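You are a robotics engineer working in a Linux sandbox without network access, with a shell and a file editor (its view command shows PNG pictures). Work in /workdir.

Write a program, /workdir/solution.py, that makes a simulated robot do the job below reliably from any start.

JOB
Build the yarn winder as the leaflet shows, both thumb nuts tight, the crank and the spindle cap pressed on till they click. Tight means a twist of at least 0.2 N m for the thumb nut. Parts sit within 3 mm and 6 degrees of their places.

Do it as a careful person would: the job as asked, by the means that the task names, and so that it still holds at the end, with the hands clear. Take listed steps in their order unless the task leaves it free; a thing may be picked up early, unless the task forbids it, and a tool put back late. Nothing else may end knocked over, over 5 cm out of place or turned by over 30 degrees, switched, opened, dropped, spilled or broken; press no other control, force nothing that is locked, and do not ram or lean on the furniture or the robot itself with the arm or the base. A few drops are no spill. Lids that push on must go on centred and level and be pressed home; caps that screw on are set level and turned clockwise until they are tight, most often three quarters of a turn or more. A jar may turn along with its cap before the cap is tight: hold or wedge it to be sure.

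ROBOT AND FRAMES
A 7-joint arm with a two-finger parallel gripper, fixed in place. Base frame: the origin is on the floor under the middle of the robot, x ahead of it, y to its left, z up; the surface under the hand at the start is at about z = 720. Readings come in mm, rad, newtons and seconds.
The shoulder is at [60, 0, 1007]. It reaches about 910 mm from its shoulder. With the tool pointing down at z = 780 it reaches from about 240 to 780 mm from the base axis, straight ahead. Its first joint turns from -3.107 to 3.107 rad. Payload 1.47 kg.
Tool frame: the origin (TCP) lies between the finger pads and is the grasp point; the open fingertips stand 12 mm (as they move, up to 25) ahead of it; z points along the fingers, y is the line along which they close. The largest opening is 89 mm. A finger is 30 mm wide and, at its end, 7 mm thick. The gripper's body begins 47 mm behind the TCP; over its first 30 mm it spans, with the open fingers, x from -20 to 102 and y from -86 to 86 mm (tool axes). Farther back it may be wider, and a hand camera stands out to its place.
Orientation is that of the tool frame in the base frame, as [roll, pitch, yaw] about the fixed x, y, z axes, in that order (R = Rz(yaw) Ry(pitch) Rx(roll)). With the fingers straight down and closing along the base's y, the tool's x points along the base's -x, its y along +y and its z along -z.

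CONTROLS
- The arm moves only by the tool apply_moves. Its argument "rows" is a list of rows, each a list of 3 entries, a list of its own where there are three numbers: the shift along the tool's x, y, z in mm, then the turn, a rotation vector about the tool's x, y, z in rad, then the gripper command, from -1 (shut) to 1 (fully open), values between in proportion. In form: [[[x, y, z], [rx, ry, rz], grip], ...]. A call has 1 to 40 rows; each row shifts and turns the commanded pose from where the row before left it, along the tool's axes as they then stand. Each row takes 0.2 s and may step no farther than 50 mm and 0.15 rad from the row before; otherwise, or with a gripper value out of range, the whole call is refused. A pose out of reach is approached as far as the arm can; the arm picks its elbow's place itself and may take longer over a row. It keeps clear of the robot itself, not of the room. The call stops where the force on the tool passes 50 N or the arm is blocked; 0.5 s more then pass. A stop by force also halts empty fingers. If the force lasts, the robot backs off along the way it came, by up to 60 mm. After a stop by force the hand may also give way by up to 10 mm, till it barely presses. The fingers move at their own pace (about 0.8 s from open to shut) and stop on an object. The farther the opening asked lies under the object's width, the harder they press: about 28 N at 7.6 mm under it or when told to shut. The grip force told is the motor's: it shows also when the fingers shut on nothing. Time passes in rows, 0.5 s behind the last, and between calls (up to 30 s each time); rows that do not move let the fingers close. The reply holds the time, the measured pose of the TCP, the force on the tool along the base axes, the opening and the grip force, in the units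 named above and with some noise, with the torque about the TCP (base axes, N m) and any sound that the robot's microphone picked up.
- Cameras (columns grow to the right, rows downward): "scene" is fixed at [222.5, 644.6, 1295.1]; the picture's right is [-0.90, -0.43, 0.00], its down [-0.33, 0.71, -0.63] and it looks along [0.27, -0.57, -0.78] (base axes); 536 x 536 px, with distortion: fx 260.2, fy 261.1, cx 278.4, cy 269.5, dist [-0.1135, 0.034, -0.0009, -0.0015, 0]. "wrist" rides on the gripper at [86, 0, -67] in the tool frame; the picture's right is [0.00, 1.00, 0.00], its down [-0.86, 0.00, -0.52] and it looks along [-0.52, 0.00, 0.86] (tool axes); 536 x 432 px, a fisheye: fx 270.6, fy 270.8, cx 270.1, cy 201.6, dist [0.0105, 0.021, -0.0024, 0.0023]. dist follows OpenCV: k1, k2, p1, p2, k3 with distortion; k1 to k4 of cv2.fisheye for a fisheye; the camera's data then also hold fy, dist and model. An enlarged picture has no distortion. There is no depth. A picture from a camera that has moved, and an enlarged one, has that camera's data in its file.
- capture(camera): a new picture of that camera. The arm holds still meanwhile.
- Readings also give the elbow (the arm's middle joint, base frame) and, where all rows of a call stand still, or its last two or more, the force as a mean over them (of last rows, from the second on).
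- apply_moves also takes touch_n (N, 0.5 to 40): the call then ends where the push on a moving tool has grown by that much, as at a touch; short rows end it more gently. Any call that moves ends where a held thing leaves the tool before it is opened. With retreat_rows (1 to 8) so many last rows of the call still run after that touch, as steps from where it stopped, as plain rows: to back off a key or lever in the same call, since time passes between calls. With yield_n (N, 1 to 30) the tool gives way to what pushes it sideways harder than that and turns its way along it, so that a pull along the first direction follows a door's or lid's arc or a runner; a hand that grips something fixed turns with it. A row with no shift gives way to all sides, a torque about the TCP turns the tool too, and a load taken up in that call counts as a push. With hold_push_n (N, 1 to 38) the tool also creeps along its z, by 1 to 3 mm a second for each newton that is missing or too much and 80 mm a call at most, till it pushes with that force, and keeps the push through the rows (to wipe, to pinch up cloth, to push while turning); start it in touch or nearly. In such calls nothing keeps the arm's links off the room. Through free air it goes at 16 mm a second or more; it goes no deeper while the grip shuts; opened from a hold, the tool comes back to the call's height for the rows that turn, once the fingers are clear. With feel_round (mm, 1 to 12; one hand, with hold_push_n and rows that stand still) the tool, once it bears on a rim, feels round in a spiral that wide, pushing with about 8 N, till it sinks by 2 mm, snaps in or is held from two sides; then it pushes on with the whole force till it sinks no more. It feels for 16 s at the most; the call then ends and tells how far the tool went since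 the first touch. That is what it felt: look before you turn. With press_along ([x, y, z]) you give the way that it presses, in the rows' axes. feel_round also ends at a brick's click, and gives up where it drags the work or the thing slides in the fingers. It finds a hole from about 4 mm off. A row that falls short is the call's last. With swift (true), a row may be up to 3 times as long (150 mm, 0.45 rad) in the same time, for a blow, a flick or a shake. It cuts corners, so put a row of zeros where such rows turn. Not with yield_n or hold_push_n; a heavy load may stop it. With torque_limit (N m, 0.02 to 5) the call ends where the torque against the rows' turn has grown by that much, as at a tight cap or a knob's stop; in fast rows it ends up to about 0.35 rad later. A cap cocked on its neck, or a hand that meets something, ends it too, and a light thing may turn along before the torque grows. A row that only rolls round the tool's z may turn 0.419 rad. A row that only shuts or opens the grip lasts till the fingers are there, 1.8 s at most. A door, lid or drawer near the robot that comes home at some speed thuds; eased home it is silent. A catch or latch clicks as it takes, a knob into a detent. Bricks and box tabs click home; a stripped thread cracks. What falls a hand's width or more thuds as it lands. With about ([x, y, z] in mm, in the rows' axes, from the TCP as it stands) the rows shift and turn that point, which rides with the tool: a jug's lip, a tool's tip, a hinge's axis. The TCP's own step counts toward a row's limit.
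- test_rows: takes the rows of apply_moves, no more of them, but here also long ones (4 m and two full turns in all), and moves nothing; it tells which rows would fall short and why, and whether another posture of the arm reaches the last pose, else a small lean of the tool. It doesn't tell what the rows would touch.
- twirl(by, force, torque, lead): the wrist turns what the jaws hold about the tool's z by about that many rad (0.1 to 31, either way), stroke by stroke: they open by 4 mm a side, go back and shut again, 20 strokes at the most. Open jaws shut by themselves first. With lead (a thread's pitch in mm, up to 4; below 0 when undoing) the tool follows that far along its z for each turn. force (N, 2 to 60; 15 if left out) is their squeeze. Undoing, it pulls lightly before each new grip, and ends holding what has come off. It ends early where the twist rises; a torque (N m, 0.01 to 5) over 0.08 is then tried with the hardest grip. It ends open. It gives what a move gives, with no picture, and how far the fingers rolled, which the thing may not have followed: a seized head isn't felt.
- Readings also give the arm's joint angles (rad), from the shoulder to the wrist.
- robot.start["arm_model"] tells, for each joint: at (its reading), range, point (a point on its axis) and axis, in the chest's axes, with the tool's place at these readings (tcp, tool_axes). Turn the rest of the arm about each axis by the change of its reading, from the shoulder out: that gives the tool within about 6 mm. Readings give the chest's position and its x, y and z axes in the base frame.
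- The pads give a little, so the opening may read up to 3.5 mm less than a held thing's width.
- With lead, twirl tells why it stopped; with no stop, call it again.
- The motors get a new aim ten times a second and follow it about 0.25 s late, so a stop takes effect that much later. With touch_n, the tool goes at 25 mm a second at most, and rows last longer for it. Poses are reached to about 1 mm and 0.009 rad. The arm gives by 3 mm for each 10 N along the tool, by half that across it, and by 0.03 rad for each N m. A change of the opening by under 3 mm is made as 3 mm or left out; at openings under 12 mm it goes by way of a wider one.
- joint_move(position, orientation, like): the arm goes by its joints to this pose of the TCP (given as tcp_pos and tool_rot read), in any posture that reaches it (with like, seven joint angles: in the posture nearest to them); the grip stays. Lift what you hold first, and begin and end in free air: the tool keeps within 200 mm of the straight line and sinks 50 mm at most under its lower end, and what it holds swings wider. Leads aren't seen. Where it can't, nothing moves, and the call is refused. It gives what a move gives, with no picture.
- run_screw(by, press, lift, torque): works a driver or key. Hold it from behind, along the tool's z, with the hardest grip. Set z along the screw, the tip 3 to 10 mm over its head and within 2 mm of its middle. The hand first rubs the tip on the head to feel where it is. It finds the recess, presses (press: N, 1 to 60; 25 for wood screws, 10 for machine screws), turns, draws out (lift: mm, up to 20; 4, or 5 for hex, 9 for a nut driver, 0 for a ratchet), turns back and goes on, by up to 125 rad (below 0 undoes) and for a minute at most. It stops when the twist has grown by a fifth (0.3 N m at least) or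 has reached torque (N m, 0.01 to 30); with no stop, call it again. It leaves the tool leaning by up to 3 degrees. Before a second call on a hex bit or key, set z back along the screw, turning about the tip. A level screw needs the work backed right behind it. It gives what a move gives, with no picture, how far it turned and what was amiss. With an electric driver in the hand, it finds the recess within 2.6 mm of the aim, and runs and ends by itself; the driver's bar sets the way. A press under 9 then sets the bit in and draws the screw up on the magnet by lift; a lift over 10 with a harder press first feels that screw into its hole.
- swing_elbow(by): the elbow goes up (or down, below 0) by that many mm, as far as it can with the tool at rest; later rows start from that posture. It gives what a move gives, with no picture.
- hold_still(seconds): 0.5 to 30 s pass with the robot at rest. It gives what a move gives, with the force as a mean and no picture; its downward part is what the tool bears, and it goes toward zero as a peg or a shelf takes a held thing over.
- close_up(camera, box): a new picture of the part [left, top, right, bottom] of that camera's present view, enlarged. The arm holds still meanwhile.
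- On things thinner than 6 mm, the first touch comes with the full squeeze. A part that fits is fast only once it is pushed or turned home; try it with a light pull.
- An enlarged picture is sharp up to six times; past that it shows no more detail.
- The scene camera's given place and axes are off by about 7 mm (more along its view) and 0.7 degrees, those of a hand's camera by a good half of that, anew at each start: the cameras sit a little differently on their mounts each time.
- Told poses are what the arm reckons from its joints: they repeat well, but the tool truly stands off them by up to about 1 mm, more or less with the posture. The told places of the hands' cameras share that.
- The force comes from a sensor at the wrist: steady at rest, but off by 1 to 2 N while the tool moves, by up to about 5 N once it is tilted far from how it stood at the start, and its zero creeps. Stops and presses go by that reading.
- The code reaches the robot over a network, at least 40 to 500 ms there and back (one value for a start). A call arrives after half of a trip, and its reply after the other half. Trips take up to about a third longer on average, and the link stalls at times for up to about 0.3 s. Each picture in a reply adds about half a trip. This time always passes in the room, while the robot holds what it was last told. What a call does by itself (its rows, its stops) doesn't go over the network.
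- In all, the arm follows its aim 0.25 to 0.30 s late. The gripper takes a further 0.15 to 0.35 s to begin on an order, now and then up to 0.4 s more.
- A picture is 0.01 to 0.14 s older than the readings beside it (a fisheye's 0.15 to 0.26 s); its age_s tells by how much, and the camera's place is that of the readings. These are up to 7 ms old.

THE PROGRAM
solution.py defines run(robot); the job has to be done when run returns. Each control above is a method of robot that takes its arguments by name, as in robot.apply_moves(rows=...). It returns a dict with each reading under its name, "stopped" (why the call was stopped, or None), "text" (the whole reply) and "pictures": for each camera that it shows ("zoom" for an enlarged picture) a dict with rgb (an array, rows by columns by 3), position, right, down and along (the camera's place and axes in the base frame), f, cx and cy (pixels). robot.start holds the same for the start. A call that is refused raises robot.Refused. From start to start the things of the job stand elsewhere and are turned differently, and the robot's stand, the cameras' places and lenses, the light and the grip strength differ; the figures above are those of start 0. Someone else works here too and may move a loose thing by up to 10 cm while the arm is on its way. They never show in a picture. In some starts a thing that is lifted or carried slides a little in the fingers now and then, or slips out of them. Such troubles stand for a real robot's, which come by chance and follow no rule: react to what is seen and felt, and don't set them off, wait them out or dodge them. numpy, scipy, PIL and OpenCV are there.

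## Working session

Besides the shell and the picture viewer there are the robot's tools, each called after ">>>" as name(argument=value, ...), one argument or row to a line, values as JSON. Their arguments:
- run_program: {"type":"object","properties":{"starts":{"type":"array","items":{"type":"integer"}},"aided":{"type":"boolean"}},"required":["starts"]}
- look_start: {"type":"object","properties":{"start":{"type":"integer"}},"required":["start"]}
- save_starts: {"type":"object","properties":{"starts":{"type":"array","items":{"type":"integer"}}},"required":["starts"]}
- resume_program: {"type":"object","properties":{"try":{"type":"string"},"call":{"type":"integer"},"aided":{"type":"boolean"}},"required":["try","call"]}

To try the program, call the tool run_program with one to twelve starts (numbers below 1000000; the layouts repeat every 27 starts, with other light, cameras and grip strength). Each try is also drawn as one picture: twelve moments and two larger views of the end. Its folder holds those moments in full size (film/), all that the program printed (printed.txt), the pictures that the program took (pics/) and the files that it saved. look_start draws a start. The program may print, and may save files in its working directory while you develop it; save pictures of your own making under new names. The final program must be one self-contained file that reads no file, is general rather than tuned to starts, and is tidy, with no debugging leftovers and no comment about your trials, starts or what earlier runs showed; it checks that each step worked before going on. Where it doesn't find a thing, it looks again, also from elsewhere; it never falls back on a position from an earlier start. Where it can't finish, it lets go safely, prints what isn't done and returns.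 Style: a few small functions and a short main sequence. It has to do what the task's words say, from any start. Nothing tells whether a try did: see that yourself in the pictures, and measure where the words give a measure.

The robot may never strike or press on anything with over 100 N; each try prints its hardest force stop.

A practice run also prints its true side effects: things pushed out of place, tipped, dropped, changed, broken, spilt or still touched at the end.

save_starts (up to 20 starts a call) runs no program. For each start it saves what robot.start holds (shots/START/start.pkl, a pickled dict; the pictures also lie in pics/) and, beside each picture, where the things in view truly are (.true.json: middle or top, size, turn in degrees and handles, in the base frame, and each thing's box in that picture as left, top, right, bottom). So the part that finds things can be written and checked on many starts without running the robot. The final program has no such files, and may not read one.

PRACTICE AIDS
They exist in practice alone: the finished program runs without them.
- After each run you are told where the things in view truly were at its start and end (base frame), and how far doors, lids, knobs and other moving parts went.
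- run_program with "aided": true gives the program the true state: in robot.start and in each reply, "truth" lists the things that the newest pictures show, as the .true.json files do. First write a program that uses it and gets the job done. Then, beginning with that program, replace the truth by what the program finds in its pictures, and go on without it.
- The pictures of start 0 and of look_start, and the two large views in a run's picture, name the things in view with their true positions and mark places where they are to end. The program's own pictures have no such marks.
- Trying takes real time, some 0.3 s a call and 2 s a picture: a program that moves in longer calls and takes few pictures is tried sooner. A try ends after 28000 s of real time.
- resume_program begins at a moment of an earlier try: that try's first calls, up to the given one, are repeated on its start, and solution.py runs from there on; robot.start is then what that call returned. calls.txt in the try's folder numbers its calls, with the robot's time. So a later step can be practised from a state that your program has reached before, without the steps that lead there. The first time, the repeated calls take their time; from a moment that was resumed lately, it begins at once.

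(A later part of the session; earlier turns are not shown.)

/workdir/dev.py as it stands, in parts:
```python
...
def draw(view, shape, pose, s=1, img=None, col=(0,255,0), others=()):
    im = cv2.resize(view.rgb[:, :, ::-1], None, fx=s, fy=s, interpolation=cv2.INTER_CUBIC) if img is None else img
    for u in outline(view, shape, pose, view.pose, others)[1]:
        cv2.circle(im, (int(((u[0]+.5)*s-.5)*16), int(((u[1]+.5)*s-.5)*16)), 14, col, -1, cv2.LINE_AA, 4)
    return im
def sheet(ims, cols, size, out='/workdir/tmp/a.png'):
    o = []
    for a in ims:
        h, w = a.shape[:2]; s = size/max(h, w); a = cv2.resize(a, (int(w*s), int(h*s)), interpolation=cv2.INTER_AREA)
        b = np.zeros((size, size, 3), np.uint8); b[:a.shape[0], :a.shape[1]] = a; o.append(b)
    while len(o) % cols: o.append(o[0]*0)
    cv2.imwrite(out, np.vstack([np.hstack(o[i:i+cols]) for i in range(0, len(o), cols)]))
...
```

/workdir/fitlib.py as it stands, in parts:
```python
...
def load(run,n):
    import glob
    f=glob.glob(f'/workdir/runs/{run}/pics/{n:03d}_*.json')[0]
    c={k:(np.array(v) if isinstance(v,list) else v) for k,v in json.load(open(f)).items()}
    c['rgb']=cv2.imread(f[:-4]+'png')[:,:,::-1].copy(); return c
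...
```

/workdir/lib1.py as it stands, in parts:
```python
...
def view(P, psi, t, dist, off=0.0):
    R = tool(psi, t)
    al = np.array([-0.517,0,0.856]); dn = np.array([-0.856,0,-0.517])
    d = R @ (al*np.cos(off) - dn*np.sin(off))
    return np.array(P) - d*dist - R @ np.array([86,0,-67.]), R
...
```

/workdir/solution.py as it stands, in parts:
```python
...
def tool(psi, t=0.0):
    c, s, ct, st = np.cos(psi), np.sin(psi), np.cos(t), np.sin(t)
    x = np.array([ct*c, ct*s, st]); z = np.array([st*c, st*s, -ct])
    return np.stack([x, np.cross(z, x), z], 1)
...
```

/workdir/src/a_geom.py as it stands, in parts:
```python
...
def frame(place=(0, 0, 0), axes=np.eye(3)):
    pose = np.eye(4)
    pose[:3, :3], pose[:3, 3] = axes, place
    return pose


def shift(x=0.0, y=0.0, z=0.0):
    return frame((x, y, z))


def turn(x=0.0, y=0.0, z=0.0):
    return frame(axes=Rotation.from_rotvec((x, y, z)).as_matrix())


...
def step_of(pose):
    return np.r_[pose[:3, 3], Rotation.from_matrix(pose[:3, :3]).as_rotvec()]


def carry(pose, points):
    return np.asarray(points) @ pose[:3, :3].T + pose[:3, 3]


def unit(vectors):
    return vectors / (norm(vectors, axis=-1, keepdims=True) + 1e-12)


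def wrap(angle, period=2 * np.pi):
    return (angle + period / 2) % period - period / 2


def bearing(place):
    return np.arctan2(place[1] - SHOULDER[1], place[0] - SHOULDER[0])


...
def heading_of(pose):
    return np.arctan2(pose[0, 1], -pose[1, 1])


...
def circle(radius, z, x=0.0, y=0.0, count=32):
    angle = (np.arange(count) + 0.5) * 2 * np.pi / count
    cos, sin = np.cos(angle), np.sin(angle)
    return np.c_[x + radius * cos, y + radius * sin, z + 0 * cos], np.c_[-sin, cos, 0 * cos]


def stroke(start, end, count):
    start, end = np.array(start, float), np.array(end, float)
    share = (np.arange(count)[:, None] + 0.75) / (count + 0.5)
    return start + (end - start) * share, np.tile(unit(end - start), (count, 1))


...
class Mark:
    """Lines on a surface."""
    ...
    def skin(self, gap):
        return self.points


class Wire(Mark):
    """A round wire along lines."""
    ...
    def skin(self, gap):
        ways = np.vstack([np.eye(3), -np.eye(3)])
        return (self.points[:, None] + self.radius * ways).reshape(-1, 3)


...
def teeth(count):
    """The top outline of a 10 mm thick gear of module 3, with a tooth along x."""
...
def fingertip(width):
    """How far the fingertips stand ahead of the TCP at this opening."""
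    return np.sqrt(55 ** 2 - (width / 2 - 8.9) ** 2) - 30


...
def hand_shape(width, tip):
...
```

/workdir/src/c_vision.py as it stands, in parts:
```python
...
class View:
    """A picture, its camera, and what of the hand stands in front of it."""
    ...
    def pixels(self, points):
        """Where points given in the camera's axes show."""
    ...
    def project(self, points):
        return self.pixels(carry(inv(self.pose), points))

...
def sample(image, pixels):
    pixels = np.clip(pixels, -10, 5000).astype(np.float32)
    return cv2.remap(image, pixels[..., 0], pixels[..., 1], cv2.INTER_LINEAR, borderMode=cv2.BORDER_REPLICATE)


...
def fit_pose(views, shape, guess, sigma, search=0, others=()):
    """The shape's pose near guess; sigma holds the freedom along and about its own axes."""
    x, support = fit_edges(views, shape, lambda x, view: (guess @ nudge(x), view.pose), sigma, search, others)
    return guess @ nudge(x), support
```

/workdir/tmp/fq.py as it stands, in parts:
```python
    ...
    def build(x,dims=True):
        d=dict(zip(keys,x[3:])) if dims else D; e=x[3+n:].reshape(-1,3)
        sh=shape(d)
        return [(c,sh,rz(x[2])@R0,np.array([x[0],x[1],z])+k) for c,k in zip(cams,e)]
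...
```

View /workdir/tmp/a.png

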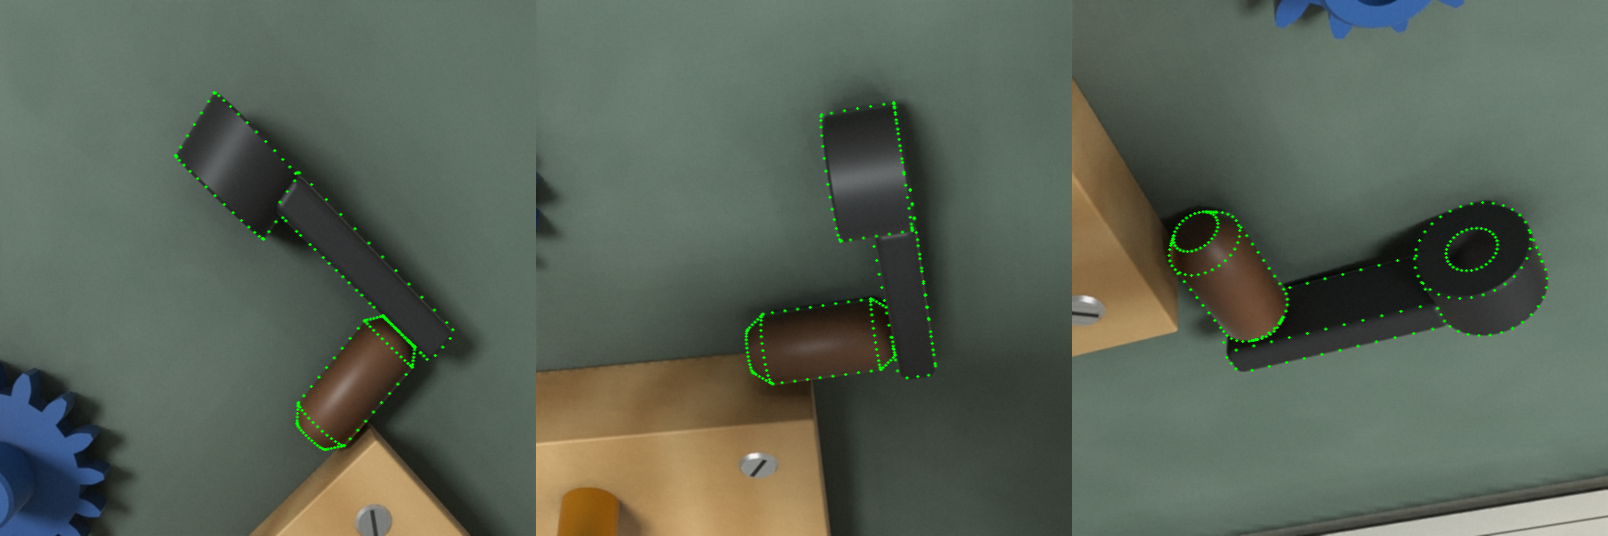

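```bash
cd /workdir
cat > src/b_parts.py <<'E'


# ---------------------------------------------------------------- the kit
# Each part stands on z = 0. The base's x runs toward the guides' rings, its y to the back.

X, Y, Z = np.eye(3)
RED_PIN, BLUE_PIN, SPINDLE_PIN, POSTS = -50.0, 16.6, 59.2, (-110.0, 110.0)
BASE = (
    Box((-135, 180), (-56, 56), (0, 22), "tan"),
    *[Rod([(22, 8), (25, 8), (25, 4), (49, 4)], x=x) for x in (RED_PIN, BLUE_PIN, SPINDLE_PIN)],
    *[Rod([(22, 7), (38, 7), (38, 2.9), (54.5, 2.9)], x=x) for x in POSTS],
    *[Rod([(22, 11.8), (22.2, 11.8)], colour, 158, y) for colour, y in (("purple", 30), ("orange", -30))],
    Mark(*[circle(4, 22.8, x, y, 16) for x in (-120, 120) for y in (-42, 42)],
         *[circle(3.7, 22.2, 158, y, 16) for y in (-30, 30)]))
BRIDGE_REST = tuple(Box((x - 7, x + 7), (-26, 26), (0, 18)) for x in (-85, 85))
GUIDE_BLOCK = (Box((-55, 55), (-25, 25), (0, 24), "black"),)


@dataclass(eq=False)
class Part:
    name: str
    shape: tuple
    seat: np.ndarray        # its pose on the base
    entry: float            # how far over its seat it meets what takes it
    grips: tuple            # (point, line of closing, width)
    turns: int = 24         # it fits in so many turns about its axis
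    round: bool = True      # no picture tells its turn


def gear(name, colour, count, hub, pin, grips, *marks):
    root = 1.5 * count - 3.75
    shape = (Rod([(0, root), (10, root)], colour), Rod([(10, 9), *hub], colour), teeth(count), *marks)
    return Part(name, shape, shift(pin, 0, 25), 24, grips, count, False)


def nut(name, post):
    shape = (Rod([(0, 8), (6, 8), (6, 12.8), (13.3, 12.8), (14, 12.1)], "brass"), Mark(circle(3.2, 14)))
    return Part(name, shape, shift(post, 0, 46), 9, (((0, 0, 10), Y, 26),))


def guide(name, colour, height, y):
    points, tangents = circle(7.5, 0, count=24)
    eye = points[:, ::-1] + (0, 0, height - 10), tangents[:, ::-1]
    shape = (Rod([(0, 3.5), (16, 3.5)]), Rod([(16, 8), (46, 8), (48, 6)], colour),
             Wire(1.75, stroke((0, 0, 48), (0, 0, height - 20), 24)), Wire(2.5, eye))
    return Part(name, shape, shift(158, y, 6), 16, (((0, 0, height - 10), X, 5),), 2, False)


RED = gear("red gear", "red", 28, [(42, 9), (43, 8), (43, 5), (54, 5), (55, 4)], RED_PIN, (((0, 0, 30), Y, 18),))
BLUE = gear("blue gear", "blue", 16, [(29, 9), (30, 8)], BLUE_PIN, (((0, 0, 22), Y, 18),), Mark(circle(4.25, 30)))
SPINDLE = gear("spindle gear", "yellow", 12, [(43.5, 9), (43.5, 5), (143.4, 5), (143.4, 3.5), (153, 3.5)],
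               SPINDLE_PIN, (((0, 0, 108), Y, 10), ((0, 0, 75), Y, 10), ((0, 0, 30), Y, 18)))
BRIDGE = Part("gear bridge", (
    Box((-125, 125), (-17, 17), (0, 8), "grey"),
    Mark(*[circle(9.6, 8, x) for x in (RED_PIN, BLUE_PIN, SPINDLE_PIN)], *[circle(3.3, 8, x, 0, 16) for x in POSTS])),
    shift(0, 0, 38), 140, (((-15, 0, 4.5), Y, 34),), 1, False)
NUTS = nut("left thumb nut", POSTS[0]), nut("right thumb nut", POSTS[1])
CRANK = Part("winder crank", (
    Rod([(0, 12), (14, 12)], "black"), Box((-7, 7), (-58, -10), (0, 8), "black"),
    Rod([(8, 5), (12, 8), (36, 8), (40, 5)], "brown", y=-49.5), Mark(circle(5.2, 14))),
    shift(RED_PIN, 0, 68), 12, (((0, 0, 8), X, 24), ((0, -49.5, 26), Y, 16), ((0, -27, 4), Z, 8)), 1, False)
PLATTER = Part("cone platter", (Rod([(0, 40), (6, 40), (6, 24), (18, 24)], "tan"), Mark(circle(5.3, 18))),
               shift(SPINDLE_PIN, 0, 68.5), 109.5, (((0, 0, 14), Y, 48),))
CONE = Part("winding cone", (Rod([(0, 23.5), (81, 13.5), (82, 12.5)], "brown"), Mark(circle(5.3, 82))),
            shift(SPINDLE_PIN, 0, 86.5), 91.5, (((0, 0, 60), Y, 34),))
CAP = Part("spindle cap", (Rod([(0, 11), (14, 11), (16.5, 7.5), (18, 1)], "black"),),
           shift(SPINDLE_PIN, 0, 168.5), 9.5, (((0, 0, 8), Y, 22),))
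GUIDES = guide("tall yarn guide", "purple", 132, 30), guide("short yarn guide", "orange", 87, -30)
STEPS = (RED, BLUE, SPINDLE, BRIDGE, *NUTS, CRANK, PLATTER, CONE, CAP, *GUIDES)
E
cat > src/d_search.py <<'E'


# ---------------------------------------------------------------- searching by colour

CELL = 2.0
# Hue (degrees) and its spread, then the ranges of saturation and of brightness against the table's.
COLOURS = {
    "red": (-3, 14, (0.55, 3), (-1, 2)), "blue": (132, 22, (0.25, 3), (-1, 2)),
    "tan": (-58, 13, (0.22, 0.7), (0.15, 2)), "brown": (-42, 15, (0.2, 0.9), (-1.2, 0.4)),
    "yellow": (-80, 10, (0.85, 3), (-0.8, 2)), "brass": (-77, 11, (0.45, 1.4), (-0.6, 2)),
    "purple": (58, 25, (0.3, 3), (-1.2, 2)), "orange": (-48, 13, (0.62, 3), (-0.5, 2)),
    "black": (0, 1e4, (-1, 0.1), (-4, -0.25)), "grey": (0, 1e4, (-1, 0.1), (-0.5, 3)),
    "table": (-140, 35, (0.085, 0.33), (-1.6, 0.7))}


def between(value, limits, softness):
    return np.clip(np.minimum(value - limits[0], limits[1] - value) / softness + 0.5, 0, 1)


@lru_cache(maxsize=16)
def tints(view):
    """Hue, saturation and brightness of each pixel, with the green table as the measure."""
    logs = np.log(cv2.GaussianBlur(view.rgb.astype(np.float32), (0, 0), 0.8) + 4)
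    red, green, blue = np.moveaxis(logs, -1, 0)
    greenish = (green - red > 0.08) & (green - blue > 0.02) & (green > 3.3)
    logs -= np.median(logs[greenish] if greenish.any() else logs.reshape(-1, 3), 0)
    chroma = (red - green - 0.13) + 1j * (blue - green - 0.11)
    return np.angle(chroma), abs(chroma), logs.max(-1)


@lru_cache(maxsize=64)
def likeness(view, colour):
    hue, saturation, brightness = tints(view)
    middle, width, saturations, brightnesses = COLOURS[colour]
    return (np.exp(-(wrap(hue - middle * DEG) / (1.5 * width * DEG)) ** 4) * between(brightness, brightnesses, 0.2)
            * between(saturation, saturations, 0.05 + 0.15 * saturation)).astype(np.float32)


class Grid:
    """Square cells over the table."""

    def __init__(self, centre, half):
        self.count = 2 * int(half / CELL) + 1
        self.corner = np.array(centre[:2]) - CELL * (self.count // 2)
        self.places = self.corner + CELL * np.moveaxis(np.indices((self.count, self.count)), 0, -1)

    def cells(self, points):
        index = np.clip(np.rint((points[..., :2] - self.corner) / CELL).astype(int), 0, self.count - 1)
        return index[..., 0], index[..., 1]

    def level(self, height):
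        return np.dstack([self.places, np.full((self.count, self.count), TABLE + height)])


@lru_cache(maxsize=16)
def uncovered(view):
    """1 where the picture shows the room, 0 where it shows the hand."""
    mask = np.ones(view.rgb.shape[:2], np.float32)
    for shape, pose in view.cover:
        for piece in shape:
            points = carry(inv(view.pose) @ pose, piece.skin(8))
            points = points[(points[:, 2] > 0) & (norm(points, axis=1) > 40)]
            if len(points) > 2:
                cv2.fillConvexPoly(mask, cv2.convexHull(np.clip(view.pixels(points), -2000, 2000).astype(np.int32)), 0)
    mask[[0, -1]] = mask[:, [0, -1]] = 0
    return cv2.erode(mask, np.ones((5, 5)))


class Scan:
    """What some views show of level slices over a grid."""

    def __init__(self, views, grid):
        self.views, self.grid = views, grid
        self.pixels = lru_cache(maxsize=None)(
            lambda height: [view.project(grid.level(height)).astype(np.float32) for view in views])
        self.slice = lru_cache(maxsize=None)(self.mean_likeness)

    def per_view(self, colour, height):
        """For each view, the likeness to the colour and whether it sees the cell at all."""
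        pairs = list(zip(self.views, self.pixels(height)))
        return (np.array([sample(likeness(view, colour), pixels) for view, pixels in pairs]),
                np.array([sample(uncovered(view), pixels) for view, pixels in pairs]))

    def mean_likeness(self, colour, height):
        like, seen = self.per_view(colour, height)
        return (like * seen).sum(0) / np.maximum(seen.sum(0), 1)

    def scores(self, shape, attitude):
        """For each cell, how well the shape's colours show there, and not round about."""
        total = np.zeros((self.grid.count,) * 2, np.float32)
        for colour, points, weight in probes(shape, attitude):
            for x, y, z in points:
                layer = self.slice(colour, 8 * int(np.clip(z, 0, 150) // 8) + 4)
                total += weight / len(points) * np.roll(layer, (-round(x / CELL), -round(y / CELL)), (0, 1))
        return total

    def best(self, shape, attitudes, allowed=True):
        """Yields (score, pose) for the places where the shape may stand, the likeliest first."""
        scores = np.array([self.scores(shape, attitude) for attitude in attitudes])
        top = np.where(allowed, scores.max(0), 0)
        while top.max() > 0.2:
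            cell = np.unravel_index(top.argmax(), top.shape)
            yield top[cell], shift(*self.grid.places[cell], TABLE) @ attitudes[scores[:, cell[0], cell[1]].argmax()]
            top[norm(self.grid.places - self.grid.places[cell], axis=2) < 25] = 0


def probes(shape, attitude):
    """Yields (colour, points, weight): points just within the shape, then points just round it."""
    colours = sorted({piece.colour for piece in shape} - {None})
    for colour in colours:
        points = carry(attitude, skin(tuple(piece for piece in shape if piece.colour == colour), 3))
        rim = cv2.convexHull(points[:, :2].astype(np.float32))[:, 0]
        points = points[np.random.default_rng(0).choice(len(points), 300)]
        outward = np.c_[unit(points[:, :2] - rim.mean(0)), np.zeros(len(points))]
        around = points + 7 * outward
        around = around[[cv2.pointPolygonTest(rim, tuple(point[:2]), True) < -4 for point in around]]
        yield colour, (points - 3 * outward)[:50], 1 / len(colours)
        yield colour, around[:40], -1 / len(colours)


def turned(attitude, count):
    return [turn(z=2 * np.pi * k / count) @ attitude for k in range(count)]
E
python3 - <<'E'
import re
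s=open('/workdir/src/d_search.py').read()
s=s.replace("""    chroma = (red - green - 0.13)""","""    chroma = (red - green - 0.13)""")
open('/workdir/src/d_search.py','w').write(s)
E
cat > tmp/tb.py <<'E'
exec(open('/workdir/dev.py').read())
ims=[]
for s in range(int(sys.argv[1]),int(sys.argv[2])):
    d=pickle.load(open(f'shots/{s}/start.pkl','rb')); v=View(d['pictures']['scene']); t=time.time()
    aim=v.pose[:3,3]+v.pose[:3,2]*(TABLE-v.pose[2,3])/v.pose[2,2]
    sc=Scan([v],Grid(aim,450)); g=sc.best(BASE,turned(np.eye(4),60)); a,P=next(g,(0,np.eye(4))); b=next(g,(0,))[0]
    Q,sup=fit_pose([v],BASE,P,[8,8,0,0,0,.06],10)
    print(s,aim[:2].round(),v.pose[:3,3].round(),round(a,2),round(b,2),P[:2,3].round(),round(yaw(P)/DEG),Q[:2,3].round(),round(yaw(Q)/DEG),round(sup,2),round(time.time()-t,1))
    ims.append(draw(v,BASE,Q)[100:500,70:470])
sheet(ims,7,230)
E
python3 tmp/tb.py 0 28
```

```text
0 [419. 227.] [ 222.  645. 1295.] 0.77 0.52 [443. 421.] -48 [440. 419.] -46 0.5 2.0
1 [294. 213.] [ 399.  646. 1456.] 0.8 0.55 [508. 441.] -48 [504. 437.] -45 0.74 2.0
2 [556. 383.] [ 402.  647. 1455.] 0.76 0.56 [448. 421.] -48 [445. 421.] -46 0.43 2.0
3 [501. 219.] [ 223.  497. 1296.] 0.63 0.5 [505. 441.] -48 [500. 438.] -46 0.38 2.0
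4 [473. 159.] [  54.  646. 1456.] 0.5 0.49 [519. 357.] -48 [516. 354.] -45 0.63 2.0
5 [443. 378.] [  54.  499. 1296.] 0.64 0.55 [371. 428.] -48 [366. 423.] -45 0.57 2.0
6 [508.  78.] [ 223.  496. 1456.] 0.72 0.51 [526. 364.] -48 [519. 364.] -47 0.38 1.9
7 [529. 433.] [  54.  648. 1456.] 0.63 0.51 [457. 421.] -48 [450. 423.] -46 0.53 2.0
8 [353. 238.] [ 400.  645. 1296.] 0.75 0.56 [483. 390.] -48 [480. 391.] -46 0.39 2.0
9 [696. 225.] [ 226.  645. 1296.] 0.62 0.52 [544. 333.] -48 [542. 334.] -47 0.33 1.9
10 [699. 320.] [ 224.  498. 1456.] 0.62 0.5 [541. 396.] -48 [535. 393.] -45 0.58 1.9
11 [409. 279.] [ 400.  497. 1295.] 0.81 0.53 [475. 391.] -48 [472. 390.] -46 0.67 1.9
12 [618. 289.] [ 224.  647. 1456.] 0.62 0.5 [512. 439.] -48 [507. 437.] -46 0.39 2.0
13 [244. 290.] [ 398.  646. 1296.] 0.55 0.5 [580. 302.] -48 [579. 303.] -47 0.4 2.0
14 [1034.  200.] [  56.  647. 1458.] 0.45 0.44 [588. -26.] -24 [589. -31.] -22 0.19 1.9
15 [230. 256.] [ 398.  498. 1455.] 0.82 0.52 [510. 360.] -48 [507. 357.] -46 0.75 1.9
16 [413. 225.] [ 400.  496. 1295.] 0.79 0.54 [517. 351.] -48 [511. 350.] -46 0.62 2.0
17 [449. 307.] [ 400.  647. 1455.] 0.72 0.56 [477. 463.] -48 [474. 461.] -46 0.64 1.9
18 [545. 259.] [ 401.  646. 1455.] 0.78 0.53 [517. 363.] -48 [512. 360.] -46 0.62 1.9
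19 [641. 297.] [ 224.  498. 1456.] 0.69 0.56 [523. 425.] -48 [518. 422.] -45 0.61 1.8
20 [478. 210.] [ 401.  645. 1296.] 0.69 0.52 [534. 328.] -42 [539. 332.] -44 0.7 1.9
21 [352. 237.] [ 400.  497. 1455.] 0.84 0.59 [518. 351.] -48 [514. 350.] -46 0.61 1.9
22 [339. 223.] [ 399.  645. 1296.] 0.75 0.57 [487. 463.] -48 [485. 466.] -47 0.32 1.9
23 [546. 237.] [ 224.  497. 1296.] 0.66 0.52 [518. 435.] -48 [513. 432.] -46 0.46 1.9
24 [553. 317.] [ 402.  498. 1455.] 0.76 0.6 [539. 391.] -48 [538. 391.] -46 0.46 1.9
25 [708. 363.] [  56.  647. 1297.] 0.48 0.47 [494. 399.] -48 [485. 397.] -45 0.59 1.9
26 [405. 292.] [ 222.  497. 1295.] 0.77 0.56 [555. 480.] -48 [550. 477.] -47 0.3 1.8
27 [396. 257.] [ 400.  646. 1296.] 0.75 0.54 [458. 431.] -48 [456. 432.] -47 0.32 1.8
```

View /workdir/tmp/a.png

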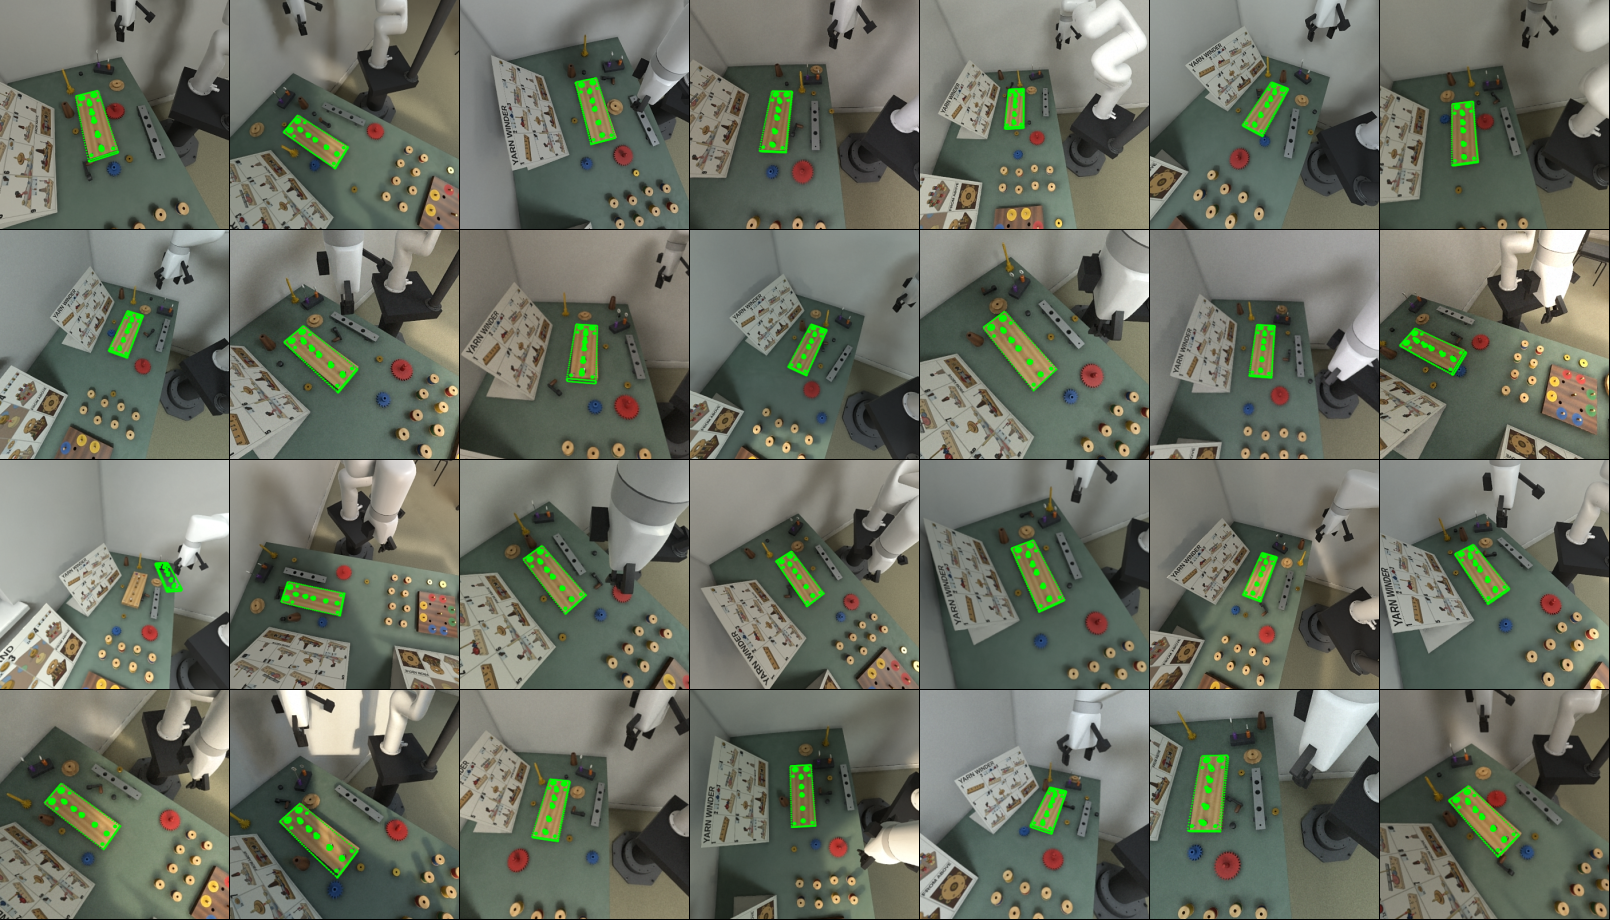

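```bash
cd /workdir && python3 - <<'E'
s=open('src/d_search.py').read()
s=s.replace("CELL = 2.0\n","")
s=s.replace('''    def __init__(self, centre, half):
        self.count = 2 * int(half / CELL) + 1
        self.corner = np.array(centre[:2]) - CELL * (self.count // 2)
        self.places = self.corner + CELL * np''','''    def __init__(self, centre, half, cell=2.0):
        self.cell, self.count = cell, 2 * int(half / cell) + 1
        self.corner = np.array(centre[:2]) - cell * (self.count // 2)
        self.places = self.corner + cell * np''')
s=s.replace("self.corner) / CELL)","self.corner) / self.cell)")
s=s.replace('''            for x, y, z in points:
                layer = self.slice(colour, 8 * int(np.clip(z, 0, 150) // 8) + 4)
                total += weight / len(points) * np.roll(layer, (-round(x / CELL), -round(y / CELL)), (0, 1))''','''            for point in points:
                layer = self.slice(colour, 8 * int(np.clip(point[2], 0, 150) // 8) + 4)
                total += weight / len(points) * np.roll(layer, np.rint(-point[:2] / self.grid.cell).astype(int), (0, 1))''')
s=s.replace('''    red, green, blue = np.moveaxis(logs, -1, 0)
    greenish = (green - red > 0.08) & (green - blue > 0.02) & (green > 3.3)
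    logs -= np.median(logs[greenish] if greenish.any() else logs.reshape(-1, 3), 0)
    chroma = (red - green - 0.13) + 1j * (blue - green - 0.11)
''','''    greenish = (logs[..., 1] > np.maximum(logs[..., 0] + 0.08, logs[..., 2] + 0.02)) & (logs[..., 1] > 3.3)
    logs -= np.median(logs[greenish] if greenish.any() else logs.reshape(-1, 3), 0)
    red, green, blue = np.moveaxis(logs, -1, 0)
    chroma = (red - green - 0.13) + 1j * (blue - green - 0.11)
''')
s=s.replace("def between(value","def within(value").replace("* between(","* within(")
open('src/d_search.py','w').write(s)
E
cat > src/e_arm.py <<'E'


# ---------------------------------------------------------------- the arm

def stretch(pose):
    """The distance from shoulder to wrist that a pose needs; the arm has 649 mm."""
    flange = pose[:3, 3] - 246.8 * pose[:3, 2] - SHOULDER
    along = flange @ pose[:3, 2]
    return np.hypot(along, norm(flange - along * pose[:3, 2]) - 76)


def twist(pose):
    """Roughly the angle of the last joint in the usual posture."""
    return wrap(bearing(pose[:3, 3]) - heading_of(pose))


def between(start, goal, pace=1.0):
    """Poses a row apart from start to goal; the wrist turns the way that its last joint allows."""
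    swing = wrap(bearing(goal[:3, 3]) - bearing(start[:3, 3])) - twist(goal) + twist(start)
    if abs(wrap(swing)) < 0.5 and abs(swing) > np.pi and min(abs(twist(start)), abs(twist(goal))) > 2.95:
        swing = wrap(swing)
    rest, way = step_of(inv(start) @ turn(z=-swing) @ goal)[3:], goal[:3, 3] - start[:3, 3]
    count = max(1, int(np.ceil(max(norm(way) / 40, (abs(swing) + norm(rest)) / 0.14) / pace)))
    return [frame(start[:3, 3] + way * k, (turn(z=swing * k) @ start @ turn(*rest * k))[:3, :3])
            for k in np.arange(1, count + 1) / count]


class Arm:
    def __init__(self, robot):
        self.robot, self.opening, self.mount = robot, OPEN, np.eye(4)
        self.note(robot.start)
        self.aim, self.settled = self.pose, True
        self.lens = View(robot.start["pictures"]["wrist"])
        self.camera = inv(self.pose) @ self.lens.told

    def note(self, reply):
        self.reply, self.width = reply, reply["grip_width"]
        self.pose = frame(reply["tcp_pos"], Rotation.from_euler("xyz", reply["tool_rot"]).as_matrix())

    def rows(self, poses):
        steps = [step_of(inv(a) @ b) for a, b in zip([self.aim, *poses], poses)]
        return [[step[:3].tolist(), step[3:].tolist(), 2 * self.opening / OPEN - 1] for step in steps]

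    def follow(self, poses, **options):
        """Moves through the poses; tells whether the last one was reached with no stop."""
        self.settled = False
        for k in range(0, len(poses), 40):
            self.note(self.robot.apply_moves(rows=self.rows(poses[k:k + 40]), **options))
            self.aim = poses[k:k + 40][-1]
            miss = step_of(inv(self.aim) @ self.pose)
            if self.reply["stopped"] or norm(miss[:3]) > 6 or norm(miss[3:]) > 0.06:
                self.aim = self.pose
                return False
        return True

    def line(self, goal, pace=1.0, **options):
        return self.follow(between(self.aim, goal, pace), **options)

    def can_follow(self, poses):
        return not self.robot.test_rows(rows=self.rows(poses))["would fall short"]

    def take_posture(self, goal):
        """Goes by the joints to a pose in free air, with the elbow up."""
        usual = [bearing(goal[:3, 3]), 0, 0, 1.9, 0, 1.2, twist(goal)]
        angles = Rotation.from_matrix(goal[:3, :3]).as_euler("xyz")
        self.note(self.robot.joint_move(position=goal[:3, 3].tolist(), orientation=angles.tolist(),
                                        like=[float(angle) for angle in usual]))
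        self.aim, self.settled = goal, False

    def set_fingers(self, opening):
        self.opening = float(np.clip(opening, 0, OPEN))
        self.follow([self.aim] * 2)

    def rest(self):
        if not self.settled:
            self.note(self.robot.hold_still(seconds=0.5))
            self.settled = True

    def look(self, target=None, field=None):
        """The wrist camera's view, enlarged to a field round a target if one is given."""
        self.rest()
        cover = [(hand_shape(round(self.width), round(fingertip(self.width))), self.pose)]
        if target is None:
            return View(self.robot.capture(camera="wrist")["pictures"]["wrist"], self.mount, cover)
        target = carry(inv(self.pose @ self.camera @ self.mount), target)
        half = np.clip(self.lens.focal[0] * field / norm(target) / 2, 30, 210)
        centre = np.clip(self.lens.pixels(target), half, self.lens.size - half)
        box = [int(value) for value in (*(centre - half), *(centre + half))]
        return View(self.robot.close_up(camera="wrist", box=box)["pictures"]["zoom"], self.mount, cover)

    def viewpoint(self, target, distance, heading, lean):
        """The pose of the tool from which its camera looks straight at the target."""
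        camera = tool((0, 0, 0), heading, lean) @ self.camera
        return tool(target - distance * camera[:3, 2] - camera[:3, 3], heading, lean)
E
cat > src/z_dev.py <<'E'


# ---- development only
def save_views(name, views, **more):
    import pickle
    pickle.dump(dict(views=[dict(rgb=v.rgb, told=v.told, focal=v.focal, centre=v.centre, dist=v.dist, fisheye=v.fisheye, cover=[(c[1], c[0][-1].points[0][1]) for c in v.cover], w=getattr(v,'w',None)) for v in views], **more), open(name, 'wb'))
E
cat > tmp/run_survey.py <<'E'


def run(robot):
    import pickle
    arm = Arm(robot)
    scene = View(robot.start["pictures"]["scene"])
    score, base = next(Scan([scene], Grid(SHOULDER, 850, 5)).best(BASE, turned(np.eye(4), 60)))
    base = fit_pose([scene], BASE, base, [8, 8, 0, 0, 0, 0.06], 10)[0]
    out = [dict(pic=robot.start["pictures"]["scene"], base=base)]
    spot = carry(base, (-40, -140, 380))
    arm.line(shift(*spot) @ turn(z=bearing(spot) - bearing(arm.pose[:3, 3])) @ frame(axes=arm.pose[:3, :3]))
    q0 = arm.reply['joint angles'], arm.reply['tcp_pos']
    arm.take_posture(tool(spot, bearing(spot)))
    ok = []
    for x, y, dist, swing, lean in ((-20, -60, 420, 0, 28), (-90, -20, 400, 90, 18), (130, -40, 400, -90, 18)):
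        target = carry(base, (x, y, 0))
        ok.append(arm.line(arm.viewpoint(target, dist, bearing(target) + swing * DEG, lean * DEG)))
        arm.rest()
        p = robot.capture(camera="wrist")["pictures"]["wrist"]
        out.append(dict(pic=p, tool=arm.pose, q=arm.reply['joint angles']))
        t = carry(inv(arm.pose @ arm.camera), carry(base, (22, 0, 22)))
        half = np.clip(arm.lens.focal[0] * 350 / norm(t) / 2, 30, 210)
        c = np.clip(arm.lens.pixels(t), half, arm.lens.size - half)
        out.append(dict(pic=robot.close_up(camera="wrist", box=[int(v) for v in (*(c - half), *(c + half))])["pictures"]["zoom"], tool=arm.pose))
    print(ok)
    pickle.dump(out, open('survey.pkl', 'wb'))
E
cat src/[a-y]_*.py tmp/run_survey.py > solution.py; rm src/z_dev.py; python3 -c "import solution"
```

```text
(no output)
```

>>> run_program(
  starts=[0,13,14],
)

```text
start 0: the program ran to its end; ended at 23 s after 14 calls; force stops 0; side effects: none; picture: runs/013_start0/film.png
truly, at the start (base frame, mm): red gear middle [400.0, 322.0, 747.0], turned -25.0 degrees; blue gear middle [290.0, 551.0, 735.0], turned -170.0 degrees; spindle gear middle [664.0, 314.0, 796.0], turned 104.0 degrees; gear bridge middle [222.0, 347.0, 734.0], turned -51.0 degrees; cone platter middle [467.0, 171.0, 729.0], turned -134.0 degrees; winding cone middle [585.0, 429.0, 761.0], turned -2.0 degrees; tall yarn guide middle [614.0, 106.0, 794.0], turned 13.0 degrees; short yarn guide middle [556.0, 92.0, 772.0], turned 13.0 degrees; thumb nut middle [253.0, 495.0, 727.0], turned 48.0 degrees; thumb nut middle [503.0, 490.0, 727.0], turned 111.0 degrees; winder crank middle [364.0, 592.0, 730.0], turned -57.0 degrees; spindle cap middle [691.0, 183.0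, 729.0], turned -101.0 degrees; guide block middle [585.0, 99.0, 732.0], turned -77.0 degrees; bridge rest middle [222.0, 347.0, 725.0], turned -51.0 degrees
truly, at the end (base frame, mm): red gear middle [400.0, 322.0, 747.0], turned -25.0 degrees; blue gear middle [290.0, 551.0, 735.0], turned -170.0 degrees; spindle gear middle [664.0, 314.0, 796.0], turned 104.0 degrees; gear bridge middle [222.0, 347.0, 734.0], turned -51.0 degrees; cone platter middle [467.0, 171.0, 729.0], turned -134.0 degrees; winding cone middle [585.0, 429.0, 761.0], turned -2.0 degrees; tall yarn guide middle [614.0, 106.0, 794.0], turned 13.0 degrees; short yarn guide middle [556.0, 92.0, 772.0], turned 13.0 degrees; thumb nut middle [253.0, 495.0, 727.0], turned 48.0 degrees; thumb nut middle [503.0, 490.0, 727.0], turned 111.0 degrees; winder crank middle [364.0, 592.0, 730.0], turned -57.0 degrees; spindle cap middle [691.0, 183.0, 729.0], turned -101.0 degrees; guide block middle [585.0, 99.0, 732.0], turned -77.0 degrees; bridge rest middle [222.0, 347.0, 725.0], turned -51.0 degrees; leaflet middle [603.0, 660.0, 853.0], turned -49.0 degrees
[True, True, True]

start 13: the program ran to its end; ended at 22 s after 14 calls; force stops 0; side effects: none; picture: runs/013_start13/film.png
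truly, at the start (base frame, mm): red gear middle [365.0, 326.0, 747.0], turned 44.0 degrees; blue gear middle [494.0, 429.0, 735.0], turned 87.0 degrees; spindle gear middle [854.0, 140.0, 796.0], turned -129.0 degrees; gear bridge middle [446.0, 110.0, 734.0], turned -49.0 degrees; cone platter middle [632.0, 53.0, 729.0], turned -51.0 degrees; winding cone middle [801.0, 224.0, 761.0], turned -176.0 degrees; tall yarn guide middle [670.0, -46.0, 794.0], turned 45.0 degrees; short yarn guide middle [627.0, -89.0, 772.0], turned 45.0 degrees; thumb nut middle [618.0, 447.0, 727.0], turned 45.0 degrees; thumb nut middle [641.0, 367.0, 727.0], turned 110.0 degrees; winder crank middle [479.0, 255.0, 730.0], turned 110.0 degrees; spindle cap middle [805.0, 63.0, 729.0], turned 4.0 degrees; blue braiding bobbin middle [177.0, 431.0, 738.0], turned -45.0 degrees; green braiding bobbin middle [238.0, 476.0, 738.0], turned -45.0 degrees; red braiding bobbin middle [124.0, 484.0, 738.0], turned -45.0 degrees; yellow braiding bobbin middle [185.0, 529.0, 738.0], turned -45.0 degrees
truly, at the end (base frame, mm): red gear middle [365.0, 326.0, 747.0], turned 44.0 degrees; blue gear middle [494.0, 429.0, 735.0], turned 87.0 degrees; spindle gear middle [854.0, 140.0, 796.0], turned -129.0 degrees; gear bridge middle [446.0, 110.0, 734.0], turned -49.0 degrees; cone platter middle [632.0, 53.0, 729.0], turned -51.0 degrees; winding cone middle [801.0, 224.0, 761.0], turned -176.0 degrees; tall yarn guide middle [670.0, -46.0, 794.0], turned 45.0 degrees; short yarn guide middle [627.0, -89.0, 772.0], turned 45.0 degrees; thumb nut middle [618.0, 447.0, 727.0], turned 45.0 degrees; thumb nut middle [641.0, 367.0, 727.0], turned 110.0 degrees; winder crank middle [479.0, 255.0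, 730.0], turned 110.0 degrees; spindle cap middle [805.0, 63.0, 729.0], turned 4.0 degrees; bridge rest middle [446.0, 110.0, 725.0], turned -49.0 degrees; guide block middle [649.0, -67.0, 732.0], turned -45.0 degrees; leaflet middle [800.0, 460.0, 853.0], turned -44.0 degrees
[True, True, True]

start 14: the program ran to its end; ended at 27 s after 14 calls; force stops 0; side effects: none; picture: runs/013_start14/film.png
truly, at the start (base frame, mm): red gear middle [287.0, 367.0, 747.0], turned -55.0 degrees; blue gear middle [376.0, 524.0, 735.0], turned 37.0 degrees; spindle gear middle [796.0, 119.0, 796.0], turned 66.0 degrees; gear bridge middle [434.0, 217.0, 734.0], turned -43.0 degrees; cone platter middle [582.0, 95.0, 729.0], turned 39.0 degrees; winding cone middle [883.0, 202.0, 761.0], turned -112.0 degrees; tall yarn guide middle [716.0, -30.0, 794.0], turned 64.0 degrees; short yarn guide middle [690.0, -84.0, 772.0], turned 64.0 degrees; thumb nut middle [656.0, 352.0, 727.0], turned -71.0 degrees; thumb nut middle [437.0, 450.0, 727.0], turned -91.0 degrees; winder crank middle [493.0, 258.0, 730.0], turned -72.0 degrees; spindle cap middle [612.0, -44.0, 729.0], turned -113.0 degrees; bridge rest middle [434.0, 217.0, 725.0], turned -43.0 degrees
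truly, at the end (base frame, mm): red gear middle [287.0, 367.0, 747.0], turned -55.0 degrees; blue gear middle [376.0, 524.0, 735.0], turned 37.0 degrees; spindle gear middle [796.0, 119.0, 796.0], turned 66.0 degrees; gear bridge middle [434.0, 217.0, 734.0], turned -43.0 degrees; cone platter middle [582.0, 95.0, 729.0], turned 39.0 degrees; winding cone middle [883.0, 202.0, 761.0], turned -112.0 degrees; tall yarn guide middle [716.0, -30.0, 794.0], turned 64.0 degrees; short yarn guide middle [690.0, -84.0, 772.0], turned 64.0 degrees; thumb nut middle [656.0, 352.0, 727.0], turned -71.0 degrees; thumb nut middle [437.0, 450.0, 727.0], turned -91.0 degrees; winder crank middle [493.0, 258.0, 730.0], turned -72.0 degrees; spindle cap middle [612.0, -44.0, 729.0], turned -113.0 degrees; guide block middle [703.0, -57.0, 732.0], turned -26.0 degrees
[True, True, True]
```

```bash
cd /workdir && cat >> dev.py <<'E'
def load_survey(run):
    S = pickle.load(open(glob.glob(f'/workdir/runs/{run}/survey.pkl')[0], 'rb'))
    V = [View(s['pic'], cover=[(hand_shape(89, 12), s['tool'])]) for s in S[1:]]
    return S[0]['base'], View(S[0]['pic']), V[0::2], V[1::2]
E
cat > tmp/ts.py <<'E'
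exec(open('/workdir/dev.py').read())
ims=[]
for r in ('013_start0','013_start13','013_start14'):
    base,scene,wide,near=load_survey(r)
    for v in wide: ims.append((v.rgb[:,:,::-1]*(.5+.5*uncovered(v)[...,None])).astype(np.uint8))
    print([np.round(s['q'],1).tolist() for s in pickle.load(open(f'runs/{r}/survey.pkl','rb')) if 'q' in s])
sheet(ims,3,480)
E
python3 tmp/ts.py
```

```text
[[0.9, -0.3, -0.0, 2.3, -0.0, 0.6, 0.0], [1.0, 0.3, -0.1, 1.5, 0.4, 1.4, -1.7], [1.0, 0.2, -0.3, 1.7, -0.2, 1.3, 1.7]]
[[0.6, -0.2, -0.0, 2.2, -0.0, 0.6, 0.0], [0.7, 0.3, -0.1, 1.5, 0.3, 1.4, -1.7], [0.7, 0.5, -0.5, 1.3, -0.1, 1.4, 1.6]]
[[-0.2, -0.3, 0.1, 2.4, 0.0, 0.6, -0.0], [0.2, -0.1, -0.2, 2.0, 0.3, 1.3, -1.8], [0.1, 0.7, -0.3, 1.0, -0.1, 1.5, 1.6]]
```

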